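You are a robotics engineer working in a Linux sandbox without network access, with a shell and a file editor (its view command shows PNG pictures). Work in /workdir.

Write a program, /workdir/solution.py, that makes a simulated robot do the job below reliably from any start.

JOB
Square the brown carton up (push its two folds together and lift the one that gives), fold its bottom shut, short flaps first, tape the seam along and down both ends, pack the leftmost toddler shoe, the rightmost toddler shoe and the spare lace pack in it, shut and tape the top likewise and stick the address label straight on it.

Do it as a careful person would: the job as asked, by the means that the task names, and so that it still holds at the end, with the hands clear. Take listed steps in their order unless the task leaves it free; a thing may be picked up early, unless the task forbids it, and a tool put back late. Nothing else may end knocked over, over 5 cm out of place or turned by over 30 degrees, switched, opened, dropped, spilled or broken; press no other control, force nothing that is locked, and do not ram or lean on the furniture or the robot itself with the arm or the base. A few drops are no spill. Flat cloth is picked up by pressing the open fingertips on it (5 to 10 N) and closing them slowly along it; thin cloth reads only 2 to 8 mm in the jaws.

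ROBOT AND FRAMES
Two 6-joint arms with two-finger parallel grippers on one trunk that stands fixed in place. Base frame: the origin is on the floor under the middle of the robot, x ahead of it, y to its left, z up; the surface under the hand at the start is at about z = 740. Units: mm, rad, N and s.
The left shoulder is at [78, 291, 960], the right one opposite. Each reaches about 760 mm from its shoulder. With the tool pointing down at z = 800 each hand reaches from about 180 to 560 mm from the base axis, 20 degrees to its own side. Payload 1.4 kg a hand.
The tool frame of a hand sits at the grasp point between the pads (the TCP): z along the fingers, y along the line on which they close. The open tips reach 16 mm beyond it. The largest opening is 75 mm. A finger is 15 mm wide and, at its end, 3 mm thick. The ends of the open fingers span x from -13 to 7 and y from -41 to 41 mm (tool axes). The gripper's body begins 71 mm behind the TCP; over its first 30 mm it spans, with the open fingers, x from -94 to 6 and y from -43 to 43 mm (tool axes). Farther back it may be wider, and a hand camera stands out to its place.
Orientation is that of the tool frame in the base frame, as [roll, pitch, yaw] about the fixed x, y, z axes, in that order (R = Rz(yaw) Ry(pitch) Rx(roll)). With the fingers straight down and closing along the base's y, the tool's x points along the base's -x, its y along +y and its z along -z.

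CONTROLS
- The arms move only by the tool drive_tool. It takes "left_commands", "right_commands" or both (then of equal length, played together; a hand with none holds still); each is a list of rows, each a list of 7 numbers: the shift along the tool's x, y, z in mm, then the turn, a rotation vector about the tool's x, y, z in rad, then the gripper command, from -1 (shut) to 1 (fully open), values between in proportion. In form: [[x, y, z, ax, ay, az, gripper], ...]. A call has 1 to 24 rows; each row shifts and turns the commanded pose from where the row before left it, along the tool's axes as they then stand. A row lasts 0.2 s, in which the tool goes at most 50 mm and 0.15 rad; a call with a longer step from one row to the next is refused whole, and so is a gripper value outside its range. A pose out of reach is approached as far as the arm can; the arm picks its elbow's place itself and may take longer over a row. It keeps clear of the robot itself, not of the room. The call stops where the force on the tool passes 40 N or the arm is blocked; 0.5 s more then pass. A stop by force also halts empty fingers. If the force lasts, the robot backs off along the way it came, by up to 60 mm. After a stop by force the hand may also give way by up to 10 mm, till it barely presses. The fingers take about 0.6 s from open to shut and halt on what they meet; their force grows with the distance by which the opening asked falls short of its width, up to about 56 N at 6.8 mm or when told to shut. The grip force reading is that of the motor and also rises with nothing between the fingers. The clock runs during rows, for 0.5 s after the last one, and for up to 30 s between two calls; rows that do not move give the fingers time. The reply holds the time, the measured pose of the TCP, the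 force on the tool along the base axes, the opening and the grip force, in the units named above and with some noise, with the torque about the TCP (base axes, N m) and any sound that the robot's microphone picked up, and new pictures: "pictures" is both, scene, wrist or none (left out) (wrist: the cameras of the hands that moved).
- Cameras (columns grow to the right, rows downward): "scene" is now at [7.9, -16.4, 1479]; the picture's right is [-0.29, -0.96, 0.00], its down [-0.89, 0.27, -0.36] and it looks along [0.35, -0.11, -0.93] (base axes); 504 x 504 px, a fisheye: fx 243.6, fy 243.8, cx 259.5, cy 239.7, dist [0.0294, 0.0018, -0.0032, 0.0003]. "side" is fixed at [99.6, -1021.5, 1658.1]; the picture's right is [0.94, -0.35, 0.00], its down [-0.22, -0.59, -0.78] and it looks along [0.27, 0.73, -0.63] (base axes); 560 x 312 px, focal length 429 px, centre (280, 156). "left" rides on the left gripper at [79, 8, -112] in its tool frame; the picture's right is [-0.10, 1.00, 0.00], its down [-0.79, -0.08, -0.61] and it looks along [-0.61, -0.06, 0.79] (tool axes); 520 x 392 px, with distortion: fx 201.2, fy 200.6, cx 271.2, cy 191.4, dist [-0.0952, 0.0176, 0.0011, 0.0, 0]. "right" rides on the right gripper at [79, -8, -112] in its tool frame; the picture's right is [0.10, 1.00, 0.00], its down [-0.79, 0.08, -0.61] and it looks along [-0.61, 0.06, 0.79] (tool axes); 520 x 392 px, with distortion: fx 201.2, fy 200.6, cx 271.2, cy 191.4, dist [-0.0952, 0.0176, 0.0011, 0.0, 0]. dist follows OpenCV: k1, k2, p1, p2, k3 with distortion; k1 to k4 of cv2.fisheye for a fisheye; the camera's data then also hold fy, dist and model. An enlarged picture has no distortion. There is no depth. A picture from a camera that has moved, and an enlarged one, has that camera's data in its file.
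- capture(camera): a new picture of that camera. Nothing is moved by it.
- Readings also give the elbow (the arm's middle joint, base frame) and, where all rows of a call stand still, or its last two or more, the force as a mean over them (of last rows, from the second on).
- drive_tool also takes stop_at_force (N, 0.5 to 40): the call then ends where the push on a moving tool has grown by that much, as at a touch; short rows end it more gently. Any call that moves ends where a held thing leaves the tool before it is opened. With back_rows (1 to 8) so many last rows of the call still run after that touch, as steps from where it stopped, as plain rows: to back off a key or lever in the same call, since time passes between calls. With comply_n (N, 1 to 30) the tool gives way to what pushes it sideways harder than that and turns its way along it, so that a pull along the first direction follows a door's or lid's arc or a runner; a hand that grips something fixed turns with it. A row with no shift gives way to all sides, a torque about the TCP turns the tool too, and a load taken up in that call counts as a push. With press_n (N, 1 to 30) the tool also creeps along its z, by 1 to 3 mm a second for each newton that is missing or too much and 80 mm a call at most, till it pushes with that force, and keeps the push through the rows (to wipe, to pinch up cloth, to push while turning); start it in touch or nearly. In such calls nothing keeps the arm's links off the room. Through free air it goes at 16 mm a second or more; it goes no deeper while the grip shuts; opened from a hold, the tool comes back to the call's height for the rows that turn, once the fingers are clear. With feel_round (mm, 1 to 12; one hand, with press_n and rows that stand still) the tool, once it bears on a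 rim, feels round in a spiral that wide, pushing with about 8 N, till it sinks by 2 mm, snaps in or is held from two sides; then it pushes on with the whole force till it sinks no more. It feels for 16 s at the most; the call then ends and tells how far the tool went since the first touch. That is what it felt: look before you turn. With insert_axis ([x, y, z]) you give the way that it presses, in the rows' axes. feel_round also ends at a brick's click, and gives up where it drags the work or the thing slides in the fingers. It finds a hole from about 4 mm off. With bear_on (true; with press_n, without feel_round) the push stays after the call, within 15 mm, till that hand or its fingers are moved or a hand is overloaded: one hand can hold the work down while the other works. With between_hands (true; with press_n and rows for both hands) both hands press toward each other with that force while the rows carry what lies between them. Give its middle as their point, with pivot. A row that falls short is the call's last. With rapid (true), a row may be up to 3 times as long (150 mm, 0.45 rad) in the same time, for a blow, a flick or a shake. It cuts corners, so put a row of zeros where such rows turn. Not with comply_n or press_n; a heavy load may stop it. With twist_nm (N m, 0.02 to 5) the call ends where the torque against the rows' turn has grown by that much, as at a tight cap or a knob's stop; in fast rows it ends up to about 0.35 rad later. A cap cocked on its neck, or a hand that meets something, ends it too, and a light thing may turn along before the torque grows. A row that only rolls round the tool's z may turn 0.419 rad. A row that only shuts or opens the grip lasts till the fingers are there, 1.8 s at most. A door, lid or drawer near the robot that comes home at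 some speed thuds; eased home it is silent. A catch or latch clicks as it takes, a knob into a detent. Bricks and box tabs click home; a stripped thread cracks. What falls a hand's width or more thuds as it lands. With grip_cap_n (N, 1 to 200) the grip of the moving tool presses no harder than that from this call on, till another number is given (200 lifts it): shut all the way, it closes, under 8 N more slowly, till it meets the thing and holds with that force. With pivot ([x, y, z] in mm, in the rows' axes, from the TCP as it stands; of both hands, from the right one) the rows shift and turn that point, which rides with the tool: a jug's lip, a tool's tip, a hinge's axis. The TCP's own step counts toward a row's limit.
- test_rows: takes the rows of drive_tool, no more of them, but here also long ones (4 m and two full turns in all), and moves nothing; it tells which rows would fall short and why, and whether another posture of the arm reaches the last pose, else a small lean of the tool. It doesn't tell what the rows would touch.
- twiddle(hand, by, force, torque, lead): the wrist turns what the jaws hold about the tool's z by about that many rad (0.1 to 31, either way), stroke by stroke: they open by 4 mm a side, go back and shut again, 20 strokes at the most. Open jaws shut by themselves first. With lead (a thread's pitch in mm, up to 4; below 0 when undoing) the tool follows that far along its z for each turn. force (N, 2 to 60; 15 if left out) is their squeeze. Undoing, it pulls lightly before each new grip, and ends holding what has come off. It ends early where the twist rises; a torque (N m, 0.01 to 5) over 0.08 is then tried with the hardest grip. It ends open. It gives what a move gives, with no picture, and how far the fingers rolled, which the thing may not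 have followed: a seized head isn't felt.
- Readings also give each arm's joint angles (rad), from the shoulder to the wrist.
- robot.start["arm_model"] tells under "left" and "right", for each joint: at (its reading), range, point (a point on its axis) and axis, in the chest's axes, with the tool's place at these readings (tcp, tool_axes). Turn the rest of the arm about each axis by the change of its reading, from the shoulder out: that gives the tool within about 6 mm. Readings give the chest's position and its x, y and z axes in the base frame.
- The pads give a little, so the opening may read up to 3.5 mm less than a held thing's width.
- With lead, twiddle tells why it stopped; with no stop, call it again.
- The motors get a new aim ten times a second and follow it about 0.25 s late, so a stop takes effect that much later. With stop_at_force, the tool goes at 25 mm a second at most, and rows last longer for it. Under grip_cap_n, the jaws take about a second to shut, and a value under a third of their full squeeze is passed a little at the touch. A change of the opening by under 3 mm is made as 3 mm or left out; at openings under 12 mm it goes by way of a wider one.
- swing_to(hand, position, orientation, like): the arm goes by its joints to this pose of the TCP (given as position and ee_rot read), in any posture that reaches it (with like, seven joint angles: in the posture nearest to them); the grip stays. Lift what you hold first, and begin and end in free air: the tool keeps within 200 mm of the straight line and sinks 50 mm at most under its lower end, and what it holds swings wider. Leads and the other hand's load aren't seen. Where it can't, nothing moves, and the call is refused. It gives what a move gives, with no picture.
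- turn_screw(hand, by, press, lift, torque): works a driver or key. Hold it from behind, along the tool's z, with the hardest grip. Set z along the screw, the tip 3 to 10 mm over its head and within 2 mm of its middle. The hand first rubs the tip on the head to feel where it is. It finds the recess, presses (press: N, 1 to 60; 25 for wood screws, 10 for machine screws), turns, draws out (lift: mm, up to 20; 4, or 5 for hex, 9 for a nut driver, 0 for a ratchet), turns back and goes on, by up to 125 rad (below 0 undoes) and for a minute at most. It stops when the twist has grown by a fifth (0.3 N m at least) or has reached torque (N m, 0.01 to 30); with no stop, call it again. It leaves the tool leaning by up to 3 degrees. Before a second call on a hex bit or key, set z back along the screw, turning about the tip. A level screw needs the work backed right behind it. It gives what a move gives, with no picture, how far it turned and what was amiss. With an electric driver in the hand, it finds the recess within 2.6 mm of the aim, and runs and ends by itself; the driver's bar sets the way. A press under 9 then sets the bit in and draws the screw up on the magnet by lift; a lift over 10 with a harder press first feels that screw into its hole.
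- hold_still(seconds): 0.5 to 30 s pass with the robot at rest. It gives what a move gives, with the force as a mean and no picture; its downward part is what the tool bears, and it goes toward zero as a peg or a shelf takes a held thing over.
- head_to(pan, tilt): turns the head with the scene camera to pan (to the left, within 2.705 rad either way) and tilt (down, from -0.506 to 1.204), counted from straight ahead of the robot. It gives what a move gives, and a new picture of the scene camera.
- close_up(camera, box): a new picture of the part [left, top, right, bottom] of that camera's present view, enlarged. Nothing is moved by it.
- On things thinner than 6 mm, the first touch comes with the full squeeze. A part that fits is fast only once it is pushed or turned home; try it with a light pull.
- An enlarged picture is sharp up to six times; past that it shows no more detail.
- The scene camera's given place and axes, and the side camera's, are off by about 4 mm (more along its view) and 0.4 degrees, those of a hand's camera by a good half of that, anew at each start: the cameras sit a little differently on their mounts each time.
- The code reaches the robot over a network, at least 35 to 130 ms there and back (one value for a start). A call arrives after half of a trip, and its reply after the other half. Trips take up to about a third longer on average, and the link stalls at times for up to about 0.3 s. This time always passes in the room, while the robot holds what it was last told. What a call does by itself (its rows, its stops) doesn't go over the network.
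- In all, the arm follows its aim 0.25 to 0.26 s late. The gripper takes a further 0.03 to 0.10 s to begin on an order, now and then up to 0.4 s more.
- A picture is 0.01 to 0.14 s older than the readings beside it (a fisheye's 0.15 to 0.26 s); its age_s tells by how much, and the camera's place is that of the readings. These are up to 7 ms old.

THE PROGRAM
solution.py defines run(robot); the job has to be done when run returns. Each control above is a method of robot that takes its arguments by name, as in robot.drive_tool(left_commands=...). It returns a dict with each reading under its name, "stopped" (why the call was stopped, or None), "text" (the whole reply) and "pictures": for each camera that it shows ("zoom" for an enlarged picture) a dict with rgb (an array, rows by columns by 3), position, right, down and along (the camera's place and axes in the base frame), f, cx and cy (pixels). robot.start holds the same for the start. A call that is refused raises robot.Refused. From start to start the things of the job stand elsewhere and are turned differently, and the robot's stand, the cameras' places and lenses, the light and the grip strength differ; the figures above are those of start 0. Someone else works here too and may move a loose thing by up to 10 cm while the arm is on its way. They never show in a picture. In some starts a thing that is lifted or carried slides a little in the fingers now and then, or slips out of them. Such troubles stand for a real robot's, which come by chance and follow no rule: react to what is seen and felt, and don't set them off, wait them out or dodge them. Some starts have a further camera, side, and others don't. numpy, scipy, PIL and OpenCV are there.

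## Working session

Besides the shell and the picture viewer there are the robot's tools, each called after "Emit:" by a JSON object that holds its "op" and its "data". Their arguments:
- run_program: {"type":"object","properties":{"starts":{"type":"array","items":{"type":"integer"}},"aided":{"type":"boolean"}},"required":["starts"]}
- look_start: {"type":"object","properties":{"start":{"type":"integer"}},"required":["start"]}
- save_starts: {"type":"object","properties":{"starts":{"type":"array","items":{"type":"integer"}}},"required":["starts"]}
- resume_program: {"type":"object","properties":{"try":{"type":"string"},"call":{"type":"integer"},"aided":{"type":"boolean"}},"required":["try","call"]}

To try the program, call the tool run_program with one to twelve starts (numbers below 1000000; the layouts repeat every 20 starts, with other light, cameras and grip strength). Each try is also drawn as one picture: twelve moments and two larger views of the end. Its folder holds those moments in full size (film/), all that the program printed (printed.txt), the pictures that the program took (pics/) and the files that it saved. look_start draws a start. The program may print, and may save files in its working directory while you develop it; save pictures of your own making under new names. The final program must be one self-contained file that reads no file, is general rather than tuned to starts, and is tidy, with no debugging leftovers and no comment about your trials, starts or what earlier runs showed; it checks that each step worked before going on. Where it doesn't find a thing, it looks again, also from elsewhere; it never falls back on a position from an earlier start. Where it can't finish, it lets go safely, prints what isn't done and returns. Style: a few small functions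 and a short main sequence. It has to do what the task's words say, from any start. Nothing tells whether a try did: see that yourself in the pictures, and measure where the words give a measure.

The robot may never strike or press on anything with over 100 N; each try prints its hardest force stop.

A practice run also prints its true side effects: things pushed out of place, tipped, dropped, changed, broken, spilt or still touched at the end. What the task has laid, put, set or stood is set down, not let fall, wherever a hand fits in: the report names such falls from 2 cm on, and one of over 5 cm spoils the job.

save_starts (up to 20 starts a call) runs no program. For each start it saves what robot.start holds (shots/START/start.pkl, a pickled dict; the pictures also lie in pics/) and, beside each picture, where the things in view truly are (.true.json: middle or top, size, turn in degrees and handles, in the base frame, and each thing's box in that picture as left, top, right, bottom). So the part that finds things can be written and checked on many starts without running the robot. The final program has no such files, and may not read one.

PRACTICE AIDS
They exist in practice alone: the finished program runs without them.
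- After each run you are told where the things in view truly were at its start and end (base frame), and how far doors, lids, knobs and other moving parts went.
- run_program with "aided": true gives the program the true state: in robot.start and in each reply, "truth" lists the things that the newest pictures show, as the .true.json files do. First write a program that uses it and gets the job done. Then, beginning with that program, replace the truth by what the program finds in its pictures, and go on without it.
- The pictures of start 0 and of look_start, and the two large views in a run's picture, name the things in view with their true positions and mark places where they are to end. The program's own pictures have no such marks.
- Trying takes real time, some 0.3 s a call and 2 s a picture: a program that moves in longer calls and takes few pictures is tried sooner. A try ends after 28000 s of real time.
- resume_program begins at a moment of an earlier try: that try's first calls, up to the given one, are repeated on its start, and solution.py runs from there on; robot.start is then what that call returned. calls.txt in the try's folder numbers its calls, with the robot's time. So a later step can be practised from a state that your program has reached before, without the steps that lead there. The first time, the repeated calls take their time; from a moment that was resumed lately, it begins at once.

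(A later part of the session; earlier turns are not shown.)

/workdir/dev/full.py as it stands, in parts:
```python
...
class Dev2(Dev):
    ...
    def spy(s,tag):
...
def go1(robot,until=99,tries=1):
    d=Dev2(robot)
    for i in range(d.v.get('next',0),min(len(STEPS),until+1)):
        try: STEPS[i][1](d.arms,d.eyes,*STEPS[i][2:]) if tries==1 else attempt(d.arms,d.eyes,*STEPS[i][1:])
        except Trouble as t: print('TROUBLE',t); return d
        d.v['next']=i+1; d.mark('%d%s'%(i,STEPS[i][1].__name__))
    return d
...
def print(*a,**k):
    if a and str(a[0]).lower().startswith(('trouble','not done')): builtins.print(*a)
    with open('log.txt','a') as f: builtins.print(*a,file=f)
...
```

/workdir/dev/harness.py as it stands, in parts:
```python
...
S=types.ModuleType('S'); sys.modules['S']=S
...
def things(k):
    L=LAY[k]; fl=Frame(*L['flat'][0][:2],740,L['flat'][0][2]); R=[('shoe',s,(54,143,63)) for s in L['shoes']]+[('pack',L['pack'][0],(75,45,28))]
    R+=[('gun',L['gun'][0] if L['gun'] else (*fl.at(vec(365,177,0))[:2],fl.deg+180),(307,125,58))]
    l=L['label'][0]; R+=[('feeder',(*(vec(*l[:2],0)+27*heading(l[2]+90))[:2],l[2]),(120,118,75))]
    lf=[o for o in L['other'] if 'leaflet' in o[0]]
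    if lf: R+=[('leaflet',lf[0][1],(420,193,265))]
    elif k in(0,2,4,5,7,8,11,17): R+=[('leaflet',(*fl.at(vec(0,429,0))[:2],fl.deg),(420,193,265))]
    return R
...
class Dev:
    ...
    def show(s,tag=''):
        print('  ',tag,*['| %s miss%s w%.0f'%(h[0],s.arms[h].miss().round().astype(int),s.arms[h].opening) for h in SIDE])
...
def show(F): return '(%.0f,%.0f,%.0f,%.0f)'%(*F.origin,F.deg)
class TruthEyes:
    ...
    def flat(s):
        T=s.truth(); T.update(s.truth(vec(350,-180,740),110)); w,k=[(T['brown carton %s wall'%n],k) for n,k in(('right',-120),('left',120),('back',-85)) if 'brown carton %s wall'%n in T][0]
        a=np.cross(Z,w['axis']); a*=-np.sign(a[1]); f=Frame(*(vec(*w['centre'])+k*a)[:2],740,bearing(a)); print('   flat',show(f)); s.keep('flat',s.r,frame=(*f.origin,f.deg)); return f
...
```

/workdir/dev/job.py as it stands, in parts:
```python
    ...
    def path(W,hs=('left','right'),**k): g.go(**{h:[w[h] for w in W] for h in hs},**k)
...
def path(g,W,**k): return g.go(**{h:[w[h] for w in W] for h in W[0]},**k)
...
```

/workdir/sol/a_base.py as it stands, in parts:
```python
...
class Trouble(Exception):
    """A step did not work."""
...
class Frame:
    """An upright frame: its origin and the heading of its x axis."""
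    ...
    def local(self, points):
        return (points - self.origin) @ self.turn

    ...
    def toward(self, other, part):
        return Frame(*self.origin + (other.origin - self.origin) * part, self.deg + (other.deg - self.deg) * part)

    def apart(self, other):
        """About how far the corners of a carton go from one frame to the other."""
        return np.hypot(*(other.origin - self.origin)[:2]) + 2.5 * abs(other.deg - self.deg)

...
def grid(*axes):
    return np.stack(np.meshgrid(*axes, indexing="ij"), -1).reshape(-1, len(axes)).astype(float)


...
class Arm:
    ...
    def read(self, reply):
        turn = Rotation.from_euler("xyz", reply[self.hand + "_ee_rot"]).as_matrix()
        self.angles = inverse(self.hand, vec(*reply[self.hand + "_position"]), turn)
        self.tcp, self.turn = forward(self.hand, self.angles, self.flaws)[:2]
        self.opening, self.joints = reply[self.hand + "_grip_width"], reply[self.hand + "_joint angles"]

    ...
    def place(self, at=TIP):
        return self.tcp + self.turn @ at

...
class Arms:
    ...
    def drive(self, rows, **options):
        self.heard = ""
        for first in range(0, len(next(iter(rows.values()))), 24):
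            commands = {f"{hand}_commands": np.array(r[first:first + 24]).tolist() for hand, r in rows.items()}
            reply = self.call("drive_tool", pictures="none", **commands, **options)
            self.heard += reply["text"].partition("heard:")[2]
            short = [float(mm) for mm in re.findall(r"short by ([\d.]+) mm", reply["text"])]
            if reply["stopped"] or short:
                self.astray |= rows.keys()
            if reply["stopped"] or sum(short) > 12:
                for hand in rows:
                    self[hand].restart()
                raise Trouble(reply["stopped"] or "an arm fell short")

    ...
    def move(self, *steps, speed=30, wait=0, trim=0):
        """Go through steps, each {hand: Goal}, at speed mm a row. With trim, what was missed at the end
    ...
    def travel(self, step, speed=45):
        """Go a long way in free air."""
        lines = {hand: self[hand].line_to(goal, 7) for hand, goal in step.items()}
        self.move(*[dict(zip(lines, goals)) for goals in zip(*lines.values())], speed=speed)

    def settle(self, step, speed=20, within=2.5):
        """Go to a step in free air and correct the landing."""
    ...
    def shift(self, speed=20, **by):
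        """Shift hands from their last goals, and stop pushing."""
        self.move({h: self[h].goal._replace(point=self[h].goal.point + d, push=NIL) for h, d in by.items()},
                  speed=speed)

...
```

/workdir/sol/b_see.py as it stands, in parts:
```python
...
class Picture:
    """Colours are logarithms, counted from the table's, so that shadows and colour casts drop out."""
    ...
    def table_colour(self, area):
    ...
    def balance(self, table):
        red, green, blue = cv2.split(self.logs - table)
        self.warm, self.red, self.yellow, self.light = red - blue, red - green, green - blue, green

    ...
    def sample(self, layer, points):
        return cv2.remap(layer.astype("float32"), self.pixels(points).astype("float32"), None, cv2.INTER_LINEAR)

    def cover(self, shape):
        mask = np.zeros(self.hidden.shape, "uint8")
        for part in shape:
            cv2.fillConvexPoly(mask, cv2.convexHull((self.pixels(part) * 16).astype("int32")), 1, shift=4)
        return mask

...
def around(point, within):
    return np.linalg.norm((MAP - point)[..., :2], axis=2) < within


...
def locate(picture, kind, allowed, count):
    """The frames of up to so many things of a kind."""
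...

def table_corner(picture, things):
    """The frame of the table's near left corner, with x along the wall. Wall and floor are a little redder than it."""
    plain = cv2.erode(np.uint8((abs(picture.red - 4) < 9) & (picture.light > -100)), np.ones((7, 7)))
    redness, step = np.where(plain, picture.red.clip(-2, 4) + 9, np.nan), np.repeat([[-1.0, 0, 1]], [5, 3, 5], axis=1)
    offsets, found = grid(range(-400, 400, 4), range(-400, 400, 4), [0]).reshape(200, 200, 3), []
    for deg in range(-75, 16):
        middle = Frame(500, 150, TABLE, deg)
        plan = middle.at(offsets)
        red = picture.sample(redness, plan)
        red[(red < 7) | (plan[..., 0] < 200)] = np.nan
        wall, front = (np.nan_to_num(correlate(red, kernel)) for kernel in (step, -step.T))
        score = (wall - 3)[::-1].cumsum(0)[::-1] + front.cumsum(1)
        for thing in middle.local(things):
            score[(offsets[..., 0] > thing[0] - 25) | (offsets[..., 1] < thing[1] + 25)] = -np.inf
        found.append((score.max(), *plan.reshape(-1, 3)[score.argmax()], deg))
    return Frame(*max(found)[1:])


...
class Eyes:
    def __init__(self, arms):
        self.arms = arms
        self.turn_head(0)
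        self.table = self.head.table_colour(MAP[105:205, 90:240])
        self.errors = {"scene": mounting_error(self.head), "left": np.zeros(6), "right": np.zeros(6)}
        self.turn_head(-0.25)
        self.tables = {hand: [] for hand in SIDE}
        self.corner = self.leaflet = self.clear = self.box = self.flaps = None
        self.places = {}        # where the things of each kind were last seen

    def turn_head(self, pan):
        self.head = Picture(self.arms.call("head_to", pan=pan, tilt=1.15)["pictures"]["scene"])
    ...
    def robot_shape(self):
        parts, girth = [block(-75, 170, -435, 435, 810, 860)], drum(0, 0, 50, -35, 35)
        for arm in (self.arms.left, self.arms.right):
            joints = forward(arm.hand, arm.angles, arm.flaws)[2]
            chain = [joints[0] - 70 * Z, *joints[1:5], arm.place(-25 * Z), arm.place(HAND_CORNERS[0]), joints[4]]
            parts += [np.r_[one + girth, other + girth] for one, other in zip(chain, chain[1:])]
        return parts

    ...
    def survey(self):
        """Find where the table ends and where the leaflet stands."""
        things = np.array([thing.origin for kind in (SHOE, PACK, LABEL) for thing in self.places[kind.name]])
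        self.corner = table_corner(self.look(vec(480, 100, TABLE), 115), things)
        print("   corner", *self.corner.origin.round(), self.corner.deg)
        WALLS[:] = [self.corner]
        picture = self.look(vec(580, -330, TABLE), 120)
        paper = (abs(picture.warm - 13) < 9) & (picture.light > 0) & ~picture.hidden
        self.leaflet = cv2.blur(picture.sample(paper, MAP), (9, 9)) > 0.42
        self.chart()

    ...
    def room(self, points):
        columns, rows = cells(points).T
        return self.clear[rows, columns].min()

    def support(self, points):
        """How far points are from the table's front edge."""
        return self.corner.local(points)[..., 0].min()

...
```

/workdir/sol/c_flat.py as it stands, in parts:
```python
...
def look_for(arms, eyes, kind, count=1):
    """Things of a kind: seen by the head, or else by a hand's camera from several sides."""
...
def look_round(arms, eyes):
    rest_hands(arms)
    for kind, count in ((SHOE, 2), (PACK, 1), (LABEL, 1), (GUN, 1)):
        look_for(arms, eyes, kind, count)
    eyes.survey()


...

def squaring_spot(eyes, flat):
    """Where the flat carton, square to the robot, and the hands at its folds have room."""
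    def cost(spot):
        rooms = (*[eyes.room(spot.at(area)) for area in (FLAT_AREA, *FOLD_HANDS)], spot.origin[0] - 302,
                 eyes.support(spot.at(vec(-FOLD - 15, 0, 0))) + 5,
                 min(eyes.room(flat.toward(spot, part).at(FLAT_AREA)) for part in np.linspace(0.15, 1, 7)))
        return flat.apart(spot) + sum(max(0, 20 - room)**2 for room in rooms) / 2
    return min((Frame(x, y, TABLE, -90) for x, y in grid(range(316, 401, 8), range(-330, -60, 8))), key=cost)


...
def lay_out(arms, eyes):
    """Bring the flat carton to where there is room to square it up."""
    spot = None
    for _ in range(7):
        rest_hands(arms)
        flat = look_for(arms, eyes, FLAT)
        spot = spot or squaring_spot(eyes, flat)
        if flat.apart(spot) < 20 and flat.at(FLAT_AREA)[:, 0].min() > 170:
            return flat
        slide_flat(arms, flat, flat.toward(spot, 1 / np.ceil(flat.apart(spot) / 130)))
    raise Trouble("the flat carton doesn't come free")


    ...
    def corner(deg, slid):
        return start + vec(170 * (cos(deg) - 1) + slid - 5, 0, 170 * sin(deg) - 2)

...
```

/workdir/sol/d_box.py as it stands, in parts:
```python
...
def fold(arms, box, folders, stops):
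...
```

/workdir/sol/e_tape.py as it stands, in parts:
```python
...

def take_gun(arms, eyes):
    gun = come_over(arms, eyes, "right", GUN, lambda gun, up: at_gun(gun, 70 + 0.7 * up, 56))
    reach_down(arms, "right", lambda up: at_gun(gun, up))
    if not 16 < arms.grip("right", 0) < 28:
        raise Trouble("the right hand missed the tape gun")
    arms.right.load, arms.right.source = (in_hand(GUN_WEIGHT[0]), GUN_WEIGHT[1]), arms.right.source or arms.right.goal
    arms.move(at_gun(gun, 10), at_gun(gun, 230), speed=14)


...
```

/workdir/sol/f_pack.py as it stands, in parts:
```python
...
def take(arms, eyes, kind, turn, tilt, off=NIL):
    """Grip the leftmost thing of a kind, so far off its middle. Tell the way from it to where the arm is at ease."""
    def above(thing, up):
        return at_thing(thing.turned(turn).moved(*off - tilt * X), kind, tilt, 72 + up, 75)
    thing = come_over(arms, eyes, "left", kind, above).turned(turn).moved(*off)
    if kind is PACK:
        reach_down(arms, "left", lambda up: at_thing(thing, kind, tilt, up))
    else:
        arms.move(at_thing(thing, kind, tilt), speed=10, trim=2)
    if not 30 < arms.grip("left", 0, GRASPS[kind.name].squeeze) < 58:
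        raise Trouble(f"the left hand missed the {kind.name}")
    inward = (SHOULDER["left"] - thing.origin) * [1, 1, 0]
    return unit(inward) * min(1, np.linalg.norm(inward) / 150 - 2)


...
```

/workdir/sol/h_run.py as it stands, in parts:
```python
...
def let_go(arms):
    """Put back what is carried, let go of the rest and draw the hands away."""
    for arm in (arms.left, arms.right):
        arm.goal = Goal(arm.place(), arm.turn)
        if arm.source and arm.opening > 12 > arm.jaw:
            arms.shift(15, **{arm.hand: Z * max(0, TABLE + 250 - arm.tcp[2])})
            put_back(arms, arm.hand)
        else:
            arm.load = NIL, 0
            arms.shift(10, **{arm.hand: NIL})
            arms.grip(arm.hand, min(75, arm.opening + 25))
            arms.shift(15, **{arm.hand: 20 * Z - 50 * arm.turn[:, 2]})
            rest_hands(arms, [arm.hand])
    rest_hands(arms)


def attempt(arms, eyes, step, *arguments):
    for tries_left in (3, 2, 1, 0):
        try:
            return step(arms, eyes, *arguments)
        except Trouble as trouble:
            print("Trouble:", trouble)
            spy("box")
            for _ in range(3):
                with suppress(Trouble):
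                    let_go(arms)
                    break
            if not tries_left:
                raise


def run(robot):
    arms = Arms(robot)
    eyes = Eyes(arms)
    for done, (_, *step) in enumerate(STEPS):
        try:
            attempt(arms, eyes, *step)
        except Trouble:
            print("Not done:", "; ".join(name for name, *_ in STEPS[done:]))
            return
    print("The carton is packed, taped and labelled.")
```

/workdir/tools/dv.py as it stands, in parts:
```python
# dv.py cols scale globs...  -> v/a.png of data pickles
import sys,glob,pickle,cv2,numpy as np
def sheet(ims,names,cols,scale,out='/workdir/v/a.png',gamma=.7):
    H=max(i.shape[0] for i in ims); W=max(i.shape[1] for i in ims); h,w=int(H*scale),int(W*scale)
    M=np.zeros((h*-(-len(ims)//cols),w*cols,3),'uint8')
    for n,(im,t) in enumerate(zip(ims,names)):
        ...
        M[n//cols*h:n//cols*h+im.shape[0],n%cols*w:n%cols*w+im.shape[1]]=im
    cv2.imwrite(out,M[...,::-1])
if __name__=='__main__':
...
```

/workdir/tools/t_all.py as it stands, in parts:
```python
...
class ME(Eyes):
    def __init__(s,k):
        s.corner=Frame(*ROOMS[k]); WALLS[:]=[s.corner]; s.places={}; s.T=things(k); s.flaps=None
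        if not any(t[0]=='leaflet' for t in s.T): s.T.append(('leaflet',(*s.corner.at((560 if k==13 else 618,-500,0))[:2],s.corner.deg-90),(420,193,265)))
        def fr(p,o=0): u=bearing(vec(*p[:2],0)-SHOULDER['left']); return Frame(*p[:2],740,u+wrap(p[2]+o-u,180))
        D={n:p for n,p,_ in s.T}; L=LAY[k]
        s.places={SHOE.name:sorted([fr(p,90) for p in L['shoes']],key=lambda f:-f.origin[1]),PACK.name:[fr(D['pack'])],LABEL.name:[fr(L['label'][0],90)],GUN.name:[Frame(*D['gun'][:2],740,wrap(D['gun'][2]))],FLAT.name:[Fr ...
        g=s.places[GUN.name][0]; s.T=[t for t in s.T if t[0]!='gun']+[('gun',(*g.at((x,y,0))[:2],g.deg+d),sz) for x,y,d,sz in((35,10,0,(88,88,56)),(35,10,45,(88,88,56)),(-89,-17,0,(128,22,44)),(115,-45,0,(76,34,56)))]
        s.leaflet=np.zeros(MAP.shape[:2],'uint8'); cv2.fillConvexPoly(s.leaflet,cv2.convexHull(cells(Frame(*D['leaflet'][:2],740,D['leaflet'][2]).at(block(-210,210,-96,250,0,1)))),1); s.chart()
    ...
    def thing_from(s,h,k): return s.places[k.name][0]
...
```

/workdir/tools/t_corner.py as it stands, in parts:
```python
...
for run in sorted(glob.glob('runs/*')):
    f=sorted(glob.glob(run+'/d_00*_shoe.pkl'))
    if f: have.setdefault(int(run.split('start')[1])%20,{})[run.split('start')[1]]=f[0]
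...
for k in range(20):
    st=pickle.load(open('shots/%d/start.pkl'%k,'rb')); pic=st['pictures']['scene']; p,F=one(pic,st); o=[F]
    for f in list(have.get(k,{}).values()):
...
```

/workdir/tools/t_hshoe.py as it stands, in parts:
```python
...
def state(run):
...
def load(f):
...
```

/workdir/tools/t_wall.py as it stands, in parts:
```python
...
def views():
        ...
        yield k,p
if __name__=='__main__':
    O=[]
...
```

View /workdir/v/a.png

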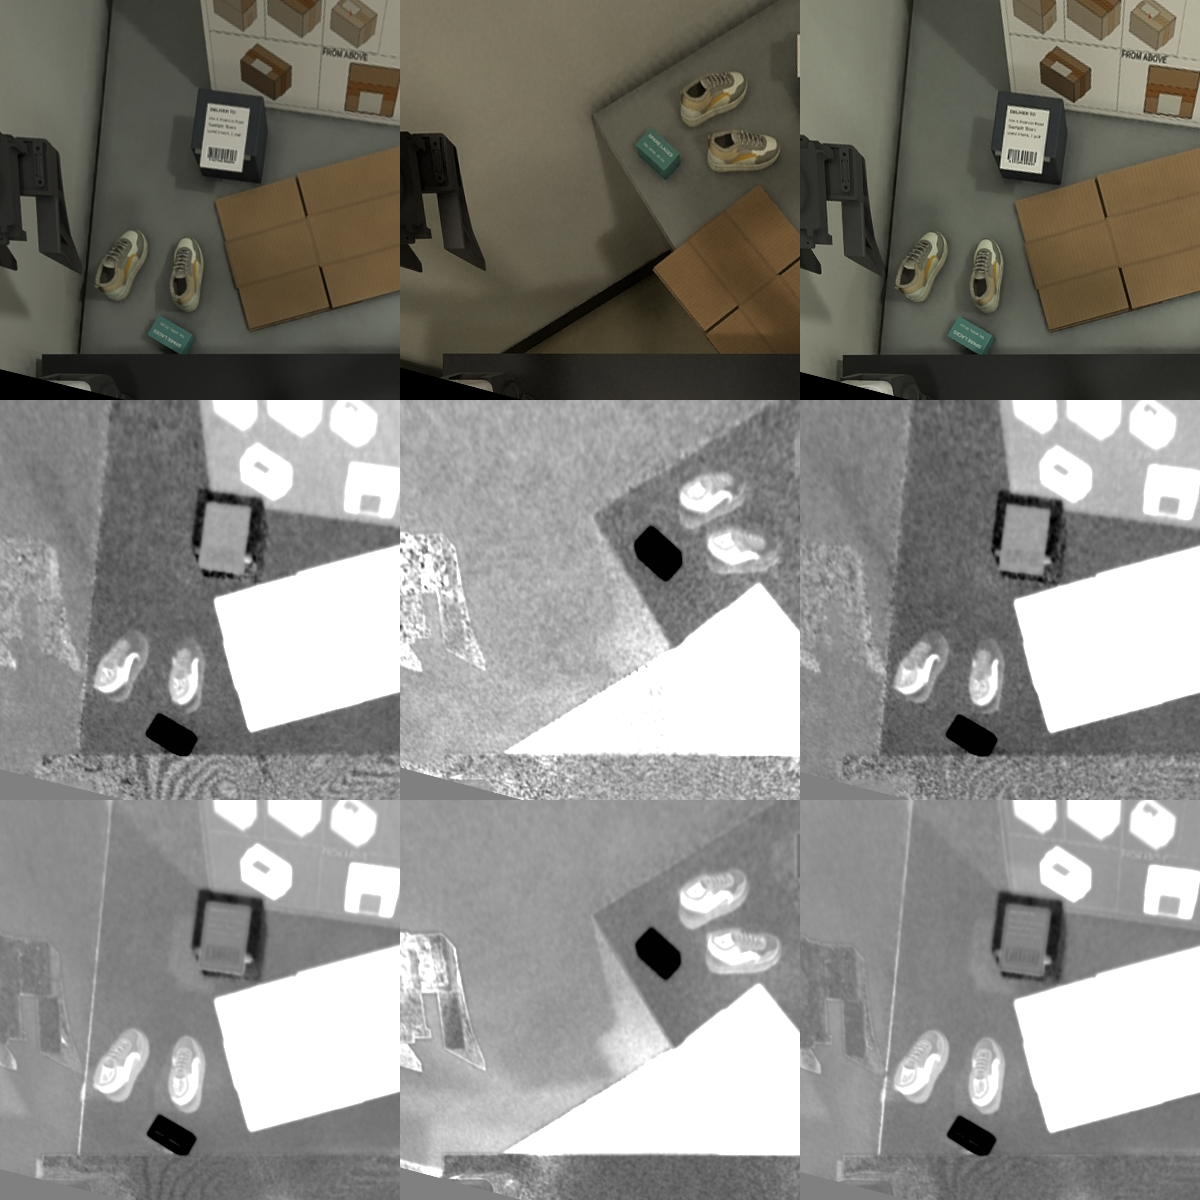

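```bash
cd /workdir; python3 - <<'E'
import sys; sys.path.insert(0,'/workdir/tools')
from t_hshoe import *
for r in('103_start169','101_start149','100_start109','103_start172','101_start152','101_start166','103_start176'):
    e=state('/workdir/runs/'+r); F=Frame(*pickle.load(open(sorted(glob.glob('runs/%s/d_0[0-7]*_flatcarton.pkl'%r))[-1],'rb'))['F']); print(r,show(F),'tip',F.at(vec(-220,0,0)),e['corner'].local(F.at(vec(-220,0,0))))
E
sed -n 66,80p runs/103_start169/calls.txt | cut -c1-100; ls runs/103_start169/film; grep -v '^#' runs/103_start176/log.txt | grep -B3 -A3 Trouble | cut -c1-150
```

```text
103_start169 (356,-205,740,-87) tip [344.   14.2 740. ] [  11.6 -387.     0. ]
101_start149 (366,-215,740,-89) tip [361.2   5.4 740. ] [  17.1 -374.3    0. ]
100_start109 (351,-207,740,-88) tip [343.   12.9 740. ] [  12.2 -396.6    0. ]
103_start172 (374,-159,740,-92) tip [383.6  60.5 740. ] [  23.7 -390.4    0. ]
101_start152 (401,-141,740,-85) tip [383.7  78.  740. ] [   5.1 -388.8    0. ]
101_start166 (313,-242,740,-90) tip [314.2 -22.2 740. ] [  69.2 -336.3    0. ]
103_start176 (321,-193,740,-86) tip [306.   26.5 740. ] [  87.9 -328.5    0. ]
66 109.4 s drive_tool
67 112.0 s drive_tool
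68 117.5 s drive_tool
69 118.5 s drive_tool
70 122.5 s drive_tool
71 126.5 s drive_tool
72 129.9 s drive_tool
73 133.9 s drive_tool
74 137.1 s drive_tool
75 139.6 s drive_tool
76 140.3 s drive_tool
77 141.8 s drive_tool
78 143.4 s drive_tool
79 145.1 s drive_tool
80 147.1 s drive_tool
00_0s.png
01_8s.png
02_25s.png
03_47s.png
04_64s.png
05_83s.png
06_103s.png
07_126s.png
08_150s.png
09_179s.png
10_213s.png
11_240s.png
   box (346,-89,793,-43) th88 rb90
   l lace pack err [ 4. -1. -2.] 
   ! 354 stopped in row 8 (left hand): the force on the tool passed its limit at 74 N (the readings are from after the stop); the commanded pose is no
Trouble: stopped in row 8 (left hand): the force on the tool passed its limit at 74 N (the readings are from after the stop); the commanded pose is no
    > (364,-136,792,-45) th88 bb90 fb90 lb90 rb90
   box (363,-136,792,-45) th88 
   l lace pack err [13. -4. -2.] 
```

```bash
cd /workdir; grep -v '^#  *-\?[0-9]\|^# fold' runs/103_start174/log.txt | sed -n '/== 11/,$p' | cut -c1-130 | head -44; echo; grep -v '^#  *-\?[0-9]\|^# fold' runs/103_start172/log.txt | sed -n '/== 11/,/== 14/p' | cut -c1-130
```

```text
== 11turn_on_bottom: call 328 t588
   l shoe err [-4. -3. -2.] 
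   ! 336 stopped in row 5 (left hand): the held thing left the tool; the commanded pose is now the measured one
Trouble: stopped in row 5 (left hand): the held thing left the tool; the commanded pose is now the measured one
    > (398,-58,792,-43) th88 bb90 rb90
   l shoe err [-17.  -8.  -8.] 
   l shoe err [-8. -3. -3.] 
# pack 28.0 43.6 [-2.1  0.8 -9.2]
    in box [(44, 31, -13, 0), (-102, 205, -21, 0), (-257, 114, -38, 0)]
== 12pack: call 370 t660
   box (414,-59,792,-44) th88 rb90
   l shoe err [-2. -2. -1.] 
   ! 377 stopped in row 6 (left hand): the held thing left the tool; the commanded pose is now the measured one
Trouble: stopped in row 6 (left hand): the held thing left the tool; the commanded pose is now the measured one
    > (414,-59,792,-44) th88 bb90 fb90 lb90 rb90
   l shoe err [19. 12.  2.] 
   ! 400 stopped in row 1 (left hand): the force on the tool passed its limit at 40 N (the readings are from after the stop); the 
Trouble: stopped in row 1 (left hand): the force on the tool passed its limit at 40 N (the readings are from after the stop); the 
    > (414,-59,792,-44) th88 bb90 fb90 lb90 rb90
   l shoe err [32.  6. -1.] 
   z shoe err [-24. 143. -37.]  q1.04/0.54
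   ! 421 stopped in row 13 (left hand): the force on the tool passed its limit at 51 N (the readings are from after the stop); the
Trouble: stopped in row 13 (left hand): the force on the tool passed its limit at 51 N (the readings are from after the stop); the
    > (414,-59,792,-44) th88 rb90
   ! 423 heard: thud
   ! 433 stopped in row 11 (left hand): the force on the tool passed its limit at 82 N (the readings are from after the stop); the
Trouble: stopped in row 11 (left hand): the force on the tool passed its limit at 82 N (the readings are from after the stop); the
    > (415,-58,792,-42) th90 
TROUBLE stopped in row 11 (left hand): the force on the tool passed its limit at 82 N (the readings are from after the stop); the 
    > (414,-59,792,-44) th88 rb90

== 11turn_on_bottom: call 330 t624
   l shoe err [12.  3. -4.] 
   l shoe err [-0.  2. -7.] 
   l shoe err [-3.  5.  2.] 
# pack 44.0 44.5 [-1.1  0.1 -1.2]
    in box [(45, 31, -14, 0), (93, 271, -22, 0), (-54, 355, -39, 0)]
== 12pack: call 368 t701
   box (387,-137,793,-46) th88  ERR [7. 4.] 0
   l shoe err [-6.  2. -3.] 
# pack 44.0 43.7 [-1.9  4.4 -6. ]
    in box [(46, 30, -14, 0), (51, -33, -13, 0), (-58, 358, -39, 0)]
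== 13pack: call 386 t740
   box (390,-145,793,-45) th88  ERR [7. 3.] 1
   l lace pack err [ 3.  3. -1.] 
   l lace pack err [ 7.  4. -2.] 
   table at 0
   ! 408 heard: thud stopped in row 11 (left hand): the held thing left the tool; the commanded pose is now the measured one
Trouble: stopped in row 11 (left hand): the held thing left the tool; the commanded pose is now the measured one
    > (391,-144,793,-45) th88 bb90 lb90 rb90
   box (390,-145,793,-45) th88  ERR [6. 3.] 1
   l lace pack err [-52. 165. -42.]  q1.00/0.00
   z lace pack err [ 85. 488.  65.]  q0.25/0.00
   z lace pack err [-207.  262.   24.]  q0.25/0.00
   l lace pack err [ 9. -2.  1.] 
   l lace pack err [ 0. -0. -1.] 
   table at -5
# pack 44.0 43.7 [ -3.8   4.4 -16. ]
    in box [(46, 30, -14, 0), (50, -34, -13, 0), (80, 7, 3, 38)]
== 14pack: call 458 t868
```

```bash
cd /workdir; sed -n 371,425p runs/103_start174/calls.txt | awk '{printf "%s:%s%s ",$1,int($2),($4=="drive_tool"?"":"-"$4)}'; echo; python3 - <<'E'
import pickle,glob
for f in sorted(glob.glob('runs/103_start174/d_[34]*.pkl')):
    n=int(f.split('/d_')[1][:3])
    if n<329: continue
    d=pickle.load(open(f,'rb')); print(f[20:-4],[(*[int(x) for x in t['centre']],int(t['yaw']),int(t['tilt'])) for t in d['truth'] if t['name']=='toddler shoe'],[round(float(x)) for x in d.get('F',())])
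E
python3 tools/dv.py 4 0.7 '103_start174/d_3[7-9]*_shoe.pkl' '103_start174/d_378_spy.pkl' '103_start174/d_4[0-2]*_s*.pkl'
```

```text
371:660-close_up 372:662 373:664 374:665-capture 375:667 376:669 377:672 378:672-close_up 379:675 380:676 381:680 382:681 383:683 384:684 385:690 386:692 387:693 388:694 389:696 390:698 391:700 392:701-swing_to 393:701-close_up 394:703 395:706 396:706 397:707 398:707-capture 399:710 400:711 401:711-close_up 402:711 403:717 404:719 405:720 406:722 407:723-swing_to 408:724 409:725 410:727 411:729 412:729-close_up 413:732 414:734 415:737 416:738 417:738-capture 418:740 419:743 420:743-close_up 421:746 422:746-close_up 423:747 424:749 425:750 
329_box [(419, 314, 771, -83, 0), (484, 159, 771, -104, 0)] []
332_shoe [(419, 314, 771, -83, 0), (484, 159, 771, -104, 0)] [415, 311, 747, 5]
337_spy [(533, 328, 771, -77, 0), (484, 159, 771, -104, 0)] []
347_box [(533, 328, 771, -77, 0), (484, 159, 771, -104, 0)] []
350_shoe [(533, 328, 771, -77, 0), (484, 159, 771, -104, 0)] [516, 318, 743, 5]
353_shoe [(533, 328, 771, -77, 0), (484, 159, 771, -104, 0)] [531, 325, 740, 10]
356_shoe [(533, 328, 771, -77, 0), (484, 159, 771, -104, 0)] [526, 323, 748, 10]
370_spy [(467, -68, 779, -133, 0), (484, 159, 771, -104, 0)] []
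371_box [(467, -68, 779, -133, 0), (484, 159, 771, -104, 0)] []
374_shoe [(467, -68, 779, -133, 0), (484, 159, 771, -104, 0)] [481, 158, 745, -15]
378_spy [(467, -68, 779, -133, 0), (527, 147, 771, -106, 0)] []
393_box [(467, -68, 779, -133, 0), (259, 308, 996, -94, 22)] []
398_shoe [(467, -68, 779, -133, 0), (493, 157, 813, -107, 5)] [514, 164, 745, -15]
401_spy [(467, -68, 779, -133, 0), (545, 152, 771, -108, 0)] []
412_box [(467, -68, 779, -133, 0), (259, 308, 998, -91, 16)] []
417_shoe [(467, -68, 779, -133, 0), (529, 162, 834, -104, 11)] [561, 160, 743, -15]
420_shoe [(467, -68, 779, -133, 0), (264, 306, 1002, -90, 9)] [332, 434, 740, -37]
422_spy [(467, -68, 779, -133, 0), (317, 375, 908, -113, 30)] []
432_box [(467, -68, 779, -133, 0), (164, 388, 24, 21, 95)] []
434_spy [(467, -68, 779, -133, 0), (164, 388, 24, 21, 95)] []
444_spy [(467, -68, 779, -133, 0), (164, 388, 24, 21, 95)] []
```

View /workdir/v/a.png

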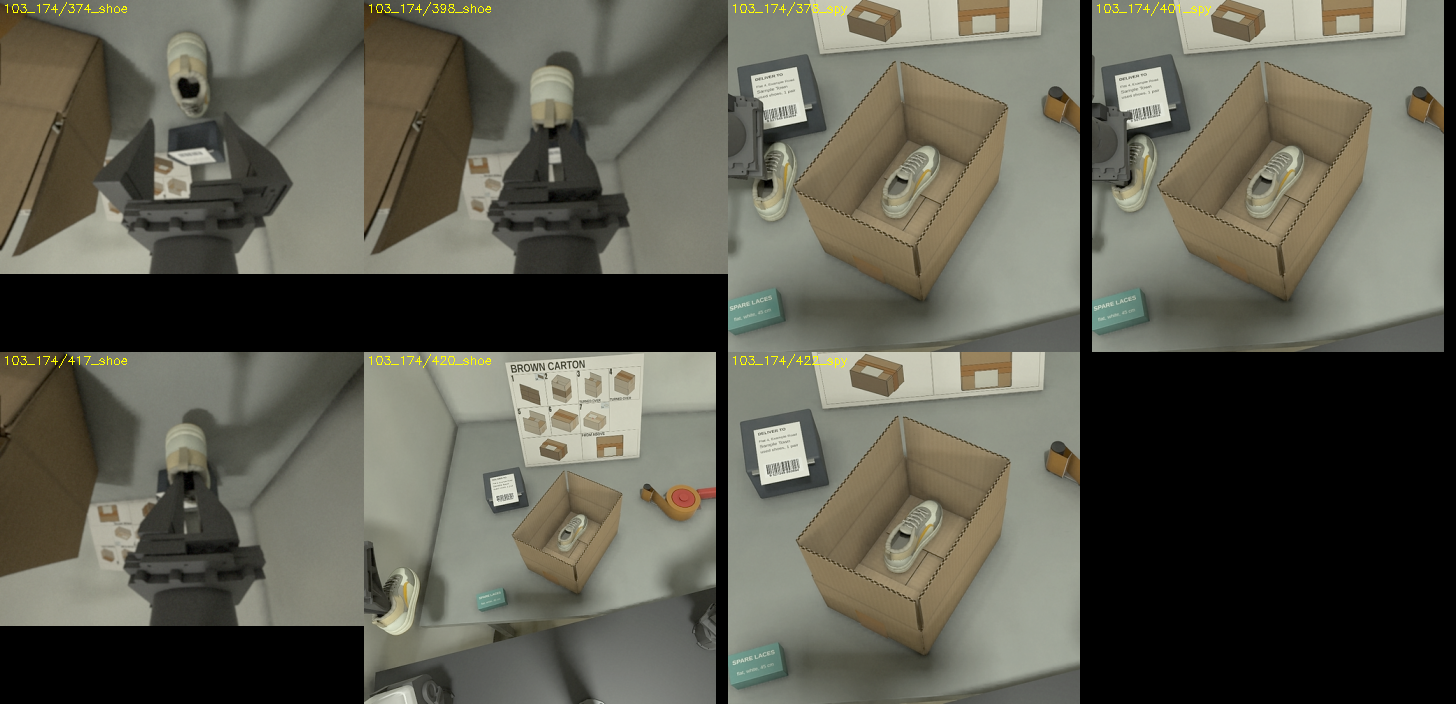

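```bash
cd /workdir; cat > /tmp/t8.py <<'E'
import sys; sys.path.insert(0,'/workdir/tools')
from t_wall import *
def corner2(picture, things, w, we=1):
    plain = cv2.erode(np.uint8((abs(picture.red - 4) < 9) & (picture.light > -100)), np.ones((7, 7)))
    red = picture.sample(np.where(plain, picture.red, np.nan), MAP)
    level = np.nanmedian(red[np.any([around(thing, 110) for thing in things], axis=0)])
    redness, step = np.where(plain, (picture.red-level).clip(-1, 3) + 9, np.nan), np.repeat([[-1.0, 0, 1]], [5, 3, 5], axis=1)
    offsets, found = grid(range(-400, 400, 4), range(-400, 400, 4), [0]).reshape(200, 200, 3), []
    for deg in range(-75, 16):
        middle = Frame(500, 150, TABLE, deg)
        plan = middle.at(offsets)
        red = picture.sample(redness, plan)
        red[(red < 7) | (plan[..., 0] < 200)] = np.nan
        wall, front = (np.nan_to_num(correlate(red, kernel)) for kernel in (step, -step.T))
        e=np.nan_to_num(10-red)*(np.linalg.norm(offsets,axis=2)<400)
        score = we*((wall - 3)[::-1].cumsum(0)[::-1] + front.cumsum(1)) + w*e[::-1].cumsum(0)[::-1].cumsum(1)
        for thing in middle.local(things):
            score[(offsets[..., 0] > thing[0] - 25) | (offsets[..., 1] < thing[1] + 25)] = -np.inf
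        found.append((score.max(), *plan.reshape(-1, 3)[score.argmax()], deg))
    b=max(found); F=Frame(*b[1:]); F.margin=b[0]-max(f[0] for f in found if abs(f[-1]-b[-1])>12); F.level=level
    return F
def allviews():
    for k,p in views(): yield k,p,np.array([t.origin for n in('shoe','lace pack','label') for t in p.e['places'][n]])
    have={}
    for run in sorted(glob.glob('runs/0[89]*')):
        f=sorted(glob.glob(run+'/d_00*_shoe.pkl'))
        if f: have[int(run.split('start')[1])]=f[0]
    for k in [*range(20),*[k+1000 for k in have if k<100]]:
        st=pickle.load(open('shots/%d/start.pkl'%(k%20),'rb')); pic=st['pictures']['scene']
        if k>999:
            d=pickle.load(open(have[k-1000],'rb')); pic=d['pic']
            for h in SIDE: st[h+'_position']=d['arms'][h][0]; st[h+'_ee_rot']=Rotation.from_matrix(d['arms'][h][1]).as_euler('xyz')
        elif k not in(5,11,18,19): continue
        p=Picture(pic); p.balance(p.table_colour(MAP[105:205, 90:240])); yield k,p,np.array([(*t[1][:2],740) for t in things(k%20) if t[0] in('shoe','pack','feeder')])
if __name__=='__main__':
  for k,p,T in sorted(allviews(),key=lambda v:v[0]%20):
    print(k%20,k,*['(%d,%d,%d m%d)'%(*F.origin[:2],F.deg,F.margin) for F in (corner2(p,T,0),corner2(p,T,1,0),corner2(p,T,.5))])
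E
time python3 /tmp/t8.py
```

```text
0 1040 (410,333,-36 m1242) (409,335,-35 m244) (407,331,-35 m1413)
0 1060 (421,355,-36 m1292) (418,353,-35 m504) (418,353,-35 m1641)
1 121 (483,337,-33 m1653) (485,340,-33 m1043) (483,337,-33 m2433)
1 1021 (469,343,-32 m1227) (510,407,-32 m1187) (469,343,-32 m1848)
1 1041 (478,342,-32 m1472) (483,337,-33 m1447) (476,339,-32 m2320)
2 1022 (503,218,-53 m1014) (618,304,-53 m392) (507,220,-53 m1023)
2 1042 (494,210,-53 m968) (493,210,-52 m1097) (493,210,-52 m1634)
3 1023 (478,402,-33 m1659) (477,400,-32 m1681) (473,402,-32 m2546)
3 1043 (459,407,-31 m1537) (464,409,-31 m1587) (462,405,-31 m2307)
3 1003 (470,404,-32 m1499) (469,401,-31 m1421) (473,402,-32 m2150)
4 1024 (611,249,-56 m1354) (612,247,-55 m1117) (609,251,-55 m1922)
4 1044 (603,259,-54 m1034) (609,264,-54 m988) (603,259,-54 m1541)
5 5 (767,416,-50 m329) (511,578,-24 m495) (511,578,-24 m407)
6 1026 (489,259,-41 m727) (537,308,-41 m300) (492,262,-41 m881)
6 1046 (480,276,-40 m862) (483,273,-40 m699) (480,276,-40 m1199)
7 1027 (534,289,-44 m1444) (537,292,-44 m1168) (534,289,-44 m2032)
8 1028 (593,151,-58 m1042) (598,150,-58 m1158) (596,153,-58 m1789)
9 169 (673,217,-60 m1096) (672,211,-59 m592) (670,215,-59 m1404)
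9 149 (669,218,-58 m1103) (670,217,-57 m589) (669,218,-58 m1381)
9 109 (680,221,-60 m711) (679,224,-58 m388) (671,223,-57 m1036)
9 129 (668,218,-59 m1114) (666,216,-58 m659) (666,216,-58 m1503)
10 150 (446,442,-34 m1619) (442,435,-33 m1379) (442,435,-33 m2320)
10 1030 (451,434,-33 m1620) (451,434,-33 m1668) (451,434,-33 m2541)
11 11 (604,196,-56 m1051) (613,202,-56 m1001) (604,196,-56 m1544)
12 172 (698,292,-57 m1764) (706,288,-58 m1606) (698,292,-57 m2856)
12 132 (709,290,-58 m1735) (709,290,-58 m1663) (709,290,-58 m2663)
13 173 (218,450,-7 m63) (522,499,-75 m402) (519,494,-75 m141)
13 153 (212,441,-6 m302) (531,497,-75 m267) (206,452,-7 m183)
13 113 (212,437,-6 m569) (123,439,-5 m745) (208,438,-6 m1172)
14 174 (280,403,-10 m1254) (288,402,-10 m1550) (288,402,-10 m2353)
15 1035 (585,366,-46 m1191) (581,360,-44 m995) (582,362,-45 m1660)
17 177 (373,384,-13 m1937) (378,387,-13 m1611) (378,387,-13 m2872)
17 1037 (371,393,-13 m2077) (376,396,-13 m1634) (376,396,-13 m2952)
18 18 (271,477,-8 m432) (273,468,-7 m745) (273,468,-7 m811)
19 19 (383,393,-14 m1224) (381,382,-13 m759) (386,388,-14 m1870)
real	1m2.238s
user	1m0.572s
sys	0m0.308s
```

```bash
cd /workdir; tools/e <<'E'
fn(B,'table_corner','''def table_corner(picture, things, about):
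    """The frame of the table's near left corner, with x along the wall. Wall and floor are a little redder than it."""
    plain = cv2.erode(np.uint8((abs(picture.red - 4) < 9) & (picture.light > -100)), np.ones((7, 7)))
    redness, step = np.where(plain, picture.red + 20, np.nan), np.repeat([[-1.0, 0, 1]], [5, 3, 5], axis=1)
    level = np.nanmedian(picture.sample(redness, MAP)[np.any([around(thing, 110) for thing in things], axis=0)])
    offsets, found = grid(range(-400, 400, 4), range(-400, 400, 4), [0]).reshape(200, 200, 3), []
    for deg in about + np.arange(-36, 37):
        middle = Frame(500, 150, TABLE, deg)
        plan = middle.at(offsets)
        red = picture.sample(redness, plan)
        red = np.where((red > 14) & (plan[..., 0] > 200), (red - level).clip(-1, 3), np.nan)
        wall, front = (np.nan_to_num(correlate(red, kernel)) for kernel in (step, -step.T))
        top = np.nan_to_num(1 - red) * (np.linalg.norm(offsets, axis=2) < 400)
        score = (wall - 3 + 0.4 * top.cumsum(1))[::-1].cumsum(0)[::-1] + front.cumsum(1)
        for thing in middle.local(things):
            score[(offsets[..., 0] > thing[0] - 25) | (offsets[..., 1] < thing[1] + 25)] = -np.inf
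        found.append((score.max(), *plan.reshape(-1, 3)[score.argmax()], deg))
    return Frame(*max(found)[1:])
''')
sub(B,"115), things)","115), things, self.places[FLAT.name][0].deg + 90)")
sub(B,"""*self.corner.origin.round(), self.corner.deg)""","""*self.corner.origin.round(), round(self.corner.deg))""")
sub(C,"for kind, count in ((SHOE, 2), (PACK, 1), (LABEL, 1), (GUN, 1)):","for kind, count in ((FLAT, 1), (SHOE, 2), (PACK, 1), (LABEL, 1), (GUN, 1)):")
sub(B,"        self.places = {}        # where the things of each kind were last seen\n","        self.places = {}        # where the things of each kind were last seen\n        self.failures = 0       # of the present step\n")
fn(C,'squaring_spot','''def footing(eyes, flat):
    """How far from the table's edge a fingertip is that stands beside the left fold."""
    return eyes.support(flat.at(vec(-FOLD - 15, 0, 0)))


def squaring_spot(eyes, flat):
    """Where the flat carton, about square to the robot, and the hands at its folds have room."""
    def cost(spot):
        rooms = (*[eyes.room(spot.at(area)) for area in (FLAT_AREA, *FOLD_HANDS)], spot.at(FLAT_AREA)[:, 0].min() - 166,
                 footing(eyes, spot) - 30, min(eyes.room(flat.toward(spot, part).at(FLAT_AREA)) for part in np.linspace(0.15, 1, 7)))
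        return flat.apart(spot) + 10 * abs(spot.deg + 90) + sum(max(0, 20 - room)**2 for room in rooms) / 2
    return min((Frame(x, y, TABLE, deg) for x, y, deg in grid(range(316, 401, 8), range(-330, -60, 8), [-90, -95, -100])), key=cost)
''')
sub(C,"flat.at(FLAT_AREA)[:, 0].min() > 170:","flat.at(FLAT_AREA)[:, 0].min() > 170 and footing(eyes, flat) > 25:")
fn(T,'come_over','''def whereabouts(arms, eyes, kind):
    """The frame of the leftmost thing of a kind. After a failure it is looked for anew."""
    if eyes.failures:
        with suppress(Trouble):
            look_for(arms, eyes, kind, len(eyes.places[kind.name]))
    return eyes.places[kind.name][0]


def come_over(arms, eyes, hand, kind, above):
    """Bring a hand over the place where a thing was last seen, and make sure of it with the hand's camera."""
    places = eyes.places[kind.name]
    arms.travel(above(places[0], 150))
    arms.settle(above(places[0], 0), within=4)
    thing = eyes.thing_from(hand, kind)
    if not thing or thing.apart(places[0]) > (28 if kind is SHOE else 45) + 10 * eyes.failures:
        arms.move(above(places[0], 150))
        raise Trouble(f"the {kind.name} isn't where it was")
    places[0] = thing
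    return thing
''')
sub(T,'''def take_gun(arms, eyes):
''','''def take_gun(arms, eyes):
    whereabouts(arms, eyes, GUN)
''')
sub(H,'''        arm.goal = Goal(arm.place(), arm.turn)
        if arm.source''','''        arms.move({arm.hand: Goal(arm.place(), arm.turn)}, speed=10, wait=6)
        if arm.source''')
sub(H,'''            arms.shift(10, **{arm.hand: NIL})
''','')
fn(H,'attempt','''def attempt(arms, eyes, step, *arguments):
    """Tell whether a step worked, at one of several tries."""
    for eyes.failures in range(6):
        try:
            step(arms, eyes, *arguments)
            return True
        except Trouble as trouble:
            print("Trouble:", trouble)
            spy("box")
        for _ in range(3):
            with suppress(Trouble):
                let_go(arms)
                break
    return False
''')
sub(H,'''        try:
            attempt(arms, eyes, *step)
        except Trouble:
            print("Not''','''        if not attempt(arms, eyes, *step):
            print("Not''')
sub('dev/full.py',"""        try: STEPS[i][1](d.arms,d.eyes,*STEPS[i][2:]) if tries==1 else attempt(d.arms,d.eyes,*STEPS[i][1:])
""","""        try:
            d.eyes.failures=0
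            if tries==1: STEPS[i][1](d.arms,d.eyes,*STEPS[i][2:])
            elif not attempt(d.arms,d.eyes,*STEPS[i][1:]): raise Trouble('gave up')
""")
sub('tools/t_all.py',"s.places={}; s.T","s.failures=0; s.places={}; s.T")
E
python3 - <<'E'
import sys; sys.path.insert(0,'/workdir/tools')
from t_hshoe import *
S.seen=lambda n,p,F,s,m:print('%s %.2f/%.2f'%(f[18:21]+f[26:35],s,m),show(F) if '169' in f else '',end=' | ')
for f in sorted(glob.glob('/workdir/runs/103_*[9346]/d_0[0-9]*_flatcarton.pkl')):
    p=load(f)
    if not p.head: continue
    E=Eyes.__new__(Eyes); E.arms=types.SimpleNamespace()
    for h in SIDE: a=Arm.__new__(Arm); a.hand=h; a.angles,a.flaws=p.d['ride'][h][:2]; a.tcp,a.turn=p.d['arms'][h][:2]; setattr(E.arms,h,a)
    p.hidden=p.cover(E.robot_shape())>0; locate(p,FLAT,around(vec(450,-20,TABLE),500),1)
E
```

```text
lint done
sta/d_010_fl 1.13/0.87 (283,-137,740,-141) | sta/d_026_fl 1.13/0.87 (283,-137,740,-141) | sta/d_027_fl 1.13/0.87 (283,-137,740,-141) | sta/d_044_fl 1.12/0.86 (282,-137,740,-141) | sta/d_045_fl 1.13/0.87 (283,-137,740,-141) | sta/d_054_fl 1.34/0.89 (326,-167,740,-113) | sta/d_062_fl 1.47/0.89 (356,-205,740,-87) | sta/d_087_fl 1.13/0.82 (344,-37,740,-81) | sta/d_097_fl 0.34/0.00 (116,247,740,-59) | sta/d_099_fl 0.35/0.00 (117,247,740,-58) | sta/d_010_fl 1.44/0.88  | sta/d_026_fl 1.44/0.88  | sta/d_027_fl 1.44/0.88  | sta/d_044_fl 1.44/0.88  | sta/d_045_fl 1.44/0.88  | sta/d_055_fl 1.53/0.88  | sta/d_065_fl 1.54/0.88  | sta/d_075_fl 1.51/0.88  | sta/d_094_fl 1.55/0.88  | sta/d_010_fl 1.45/0.87  | sta/d_026_fl 1.45/0.87  | sta/d_027_fl 1.45/0.87  | sta/d_044_fl 1.45/0.87  | sta/d_045_fl 1.45/0.87  | sta/d_054_fl 1.29/0.89  | sta/d_062_fl 1.35/0.89  | sta/d_013_fl 1.46/0.87  | sta/d_029_fl 1.46/0.87  | sta/d_030_fl 1.46/0.87  | sta/d_047_fl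 1.46/0.87  | sta/d_048_fl 1.46/0.87  | sta/d_056_fl 1.30/0.89  | 
```

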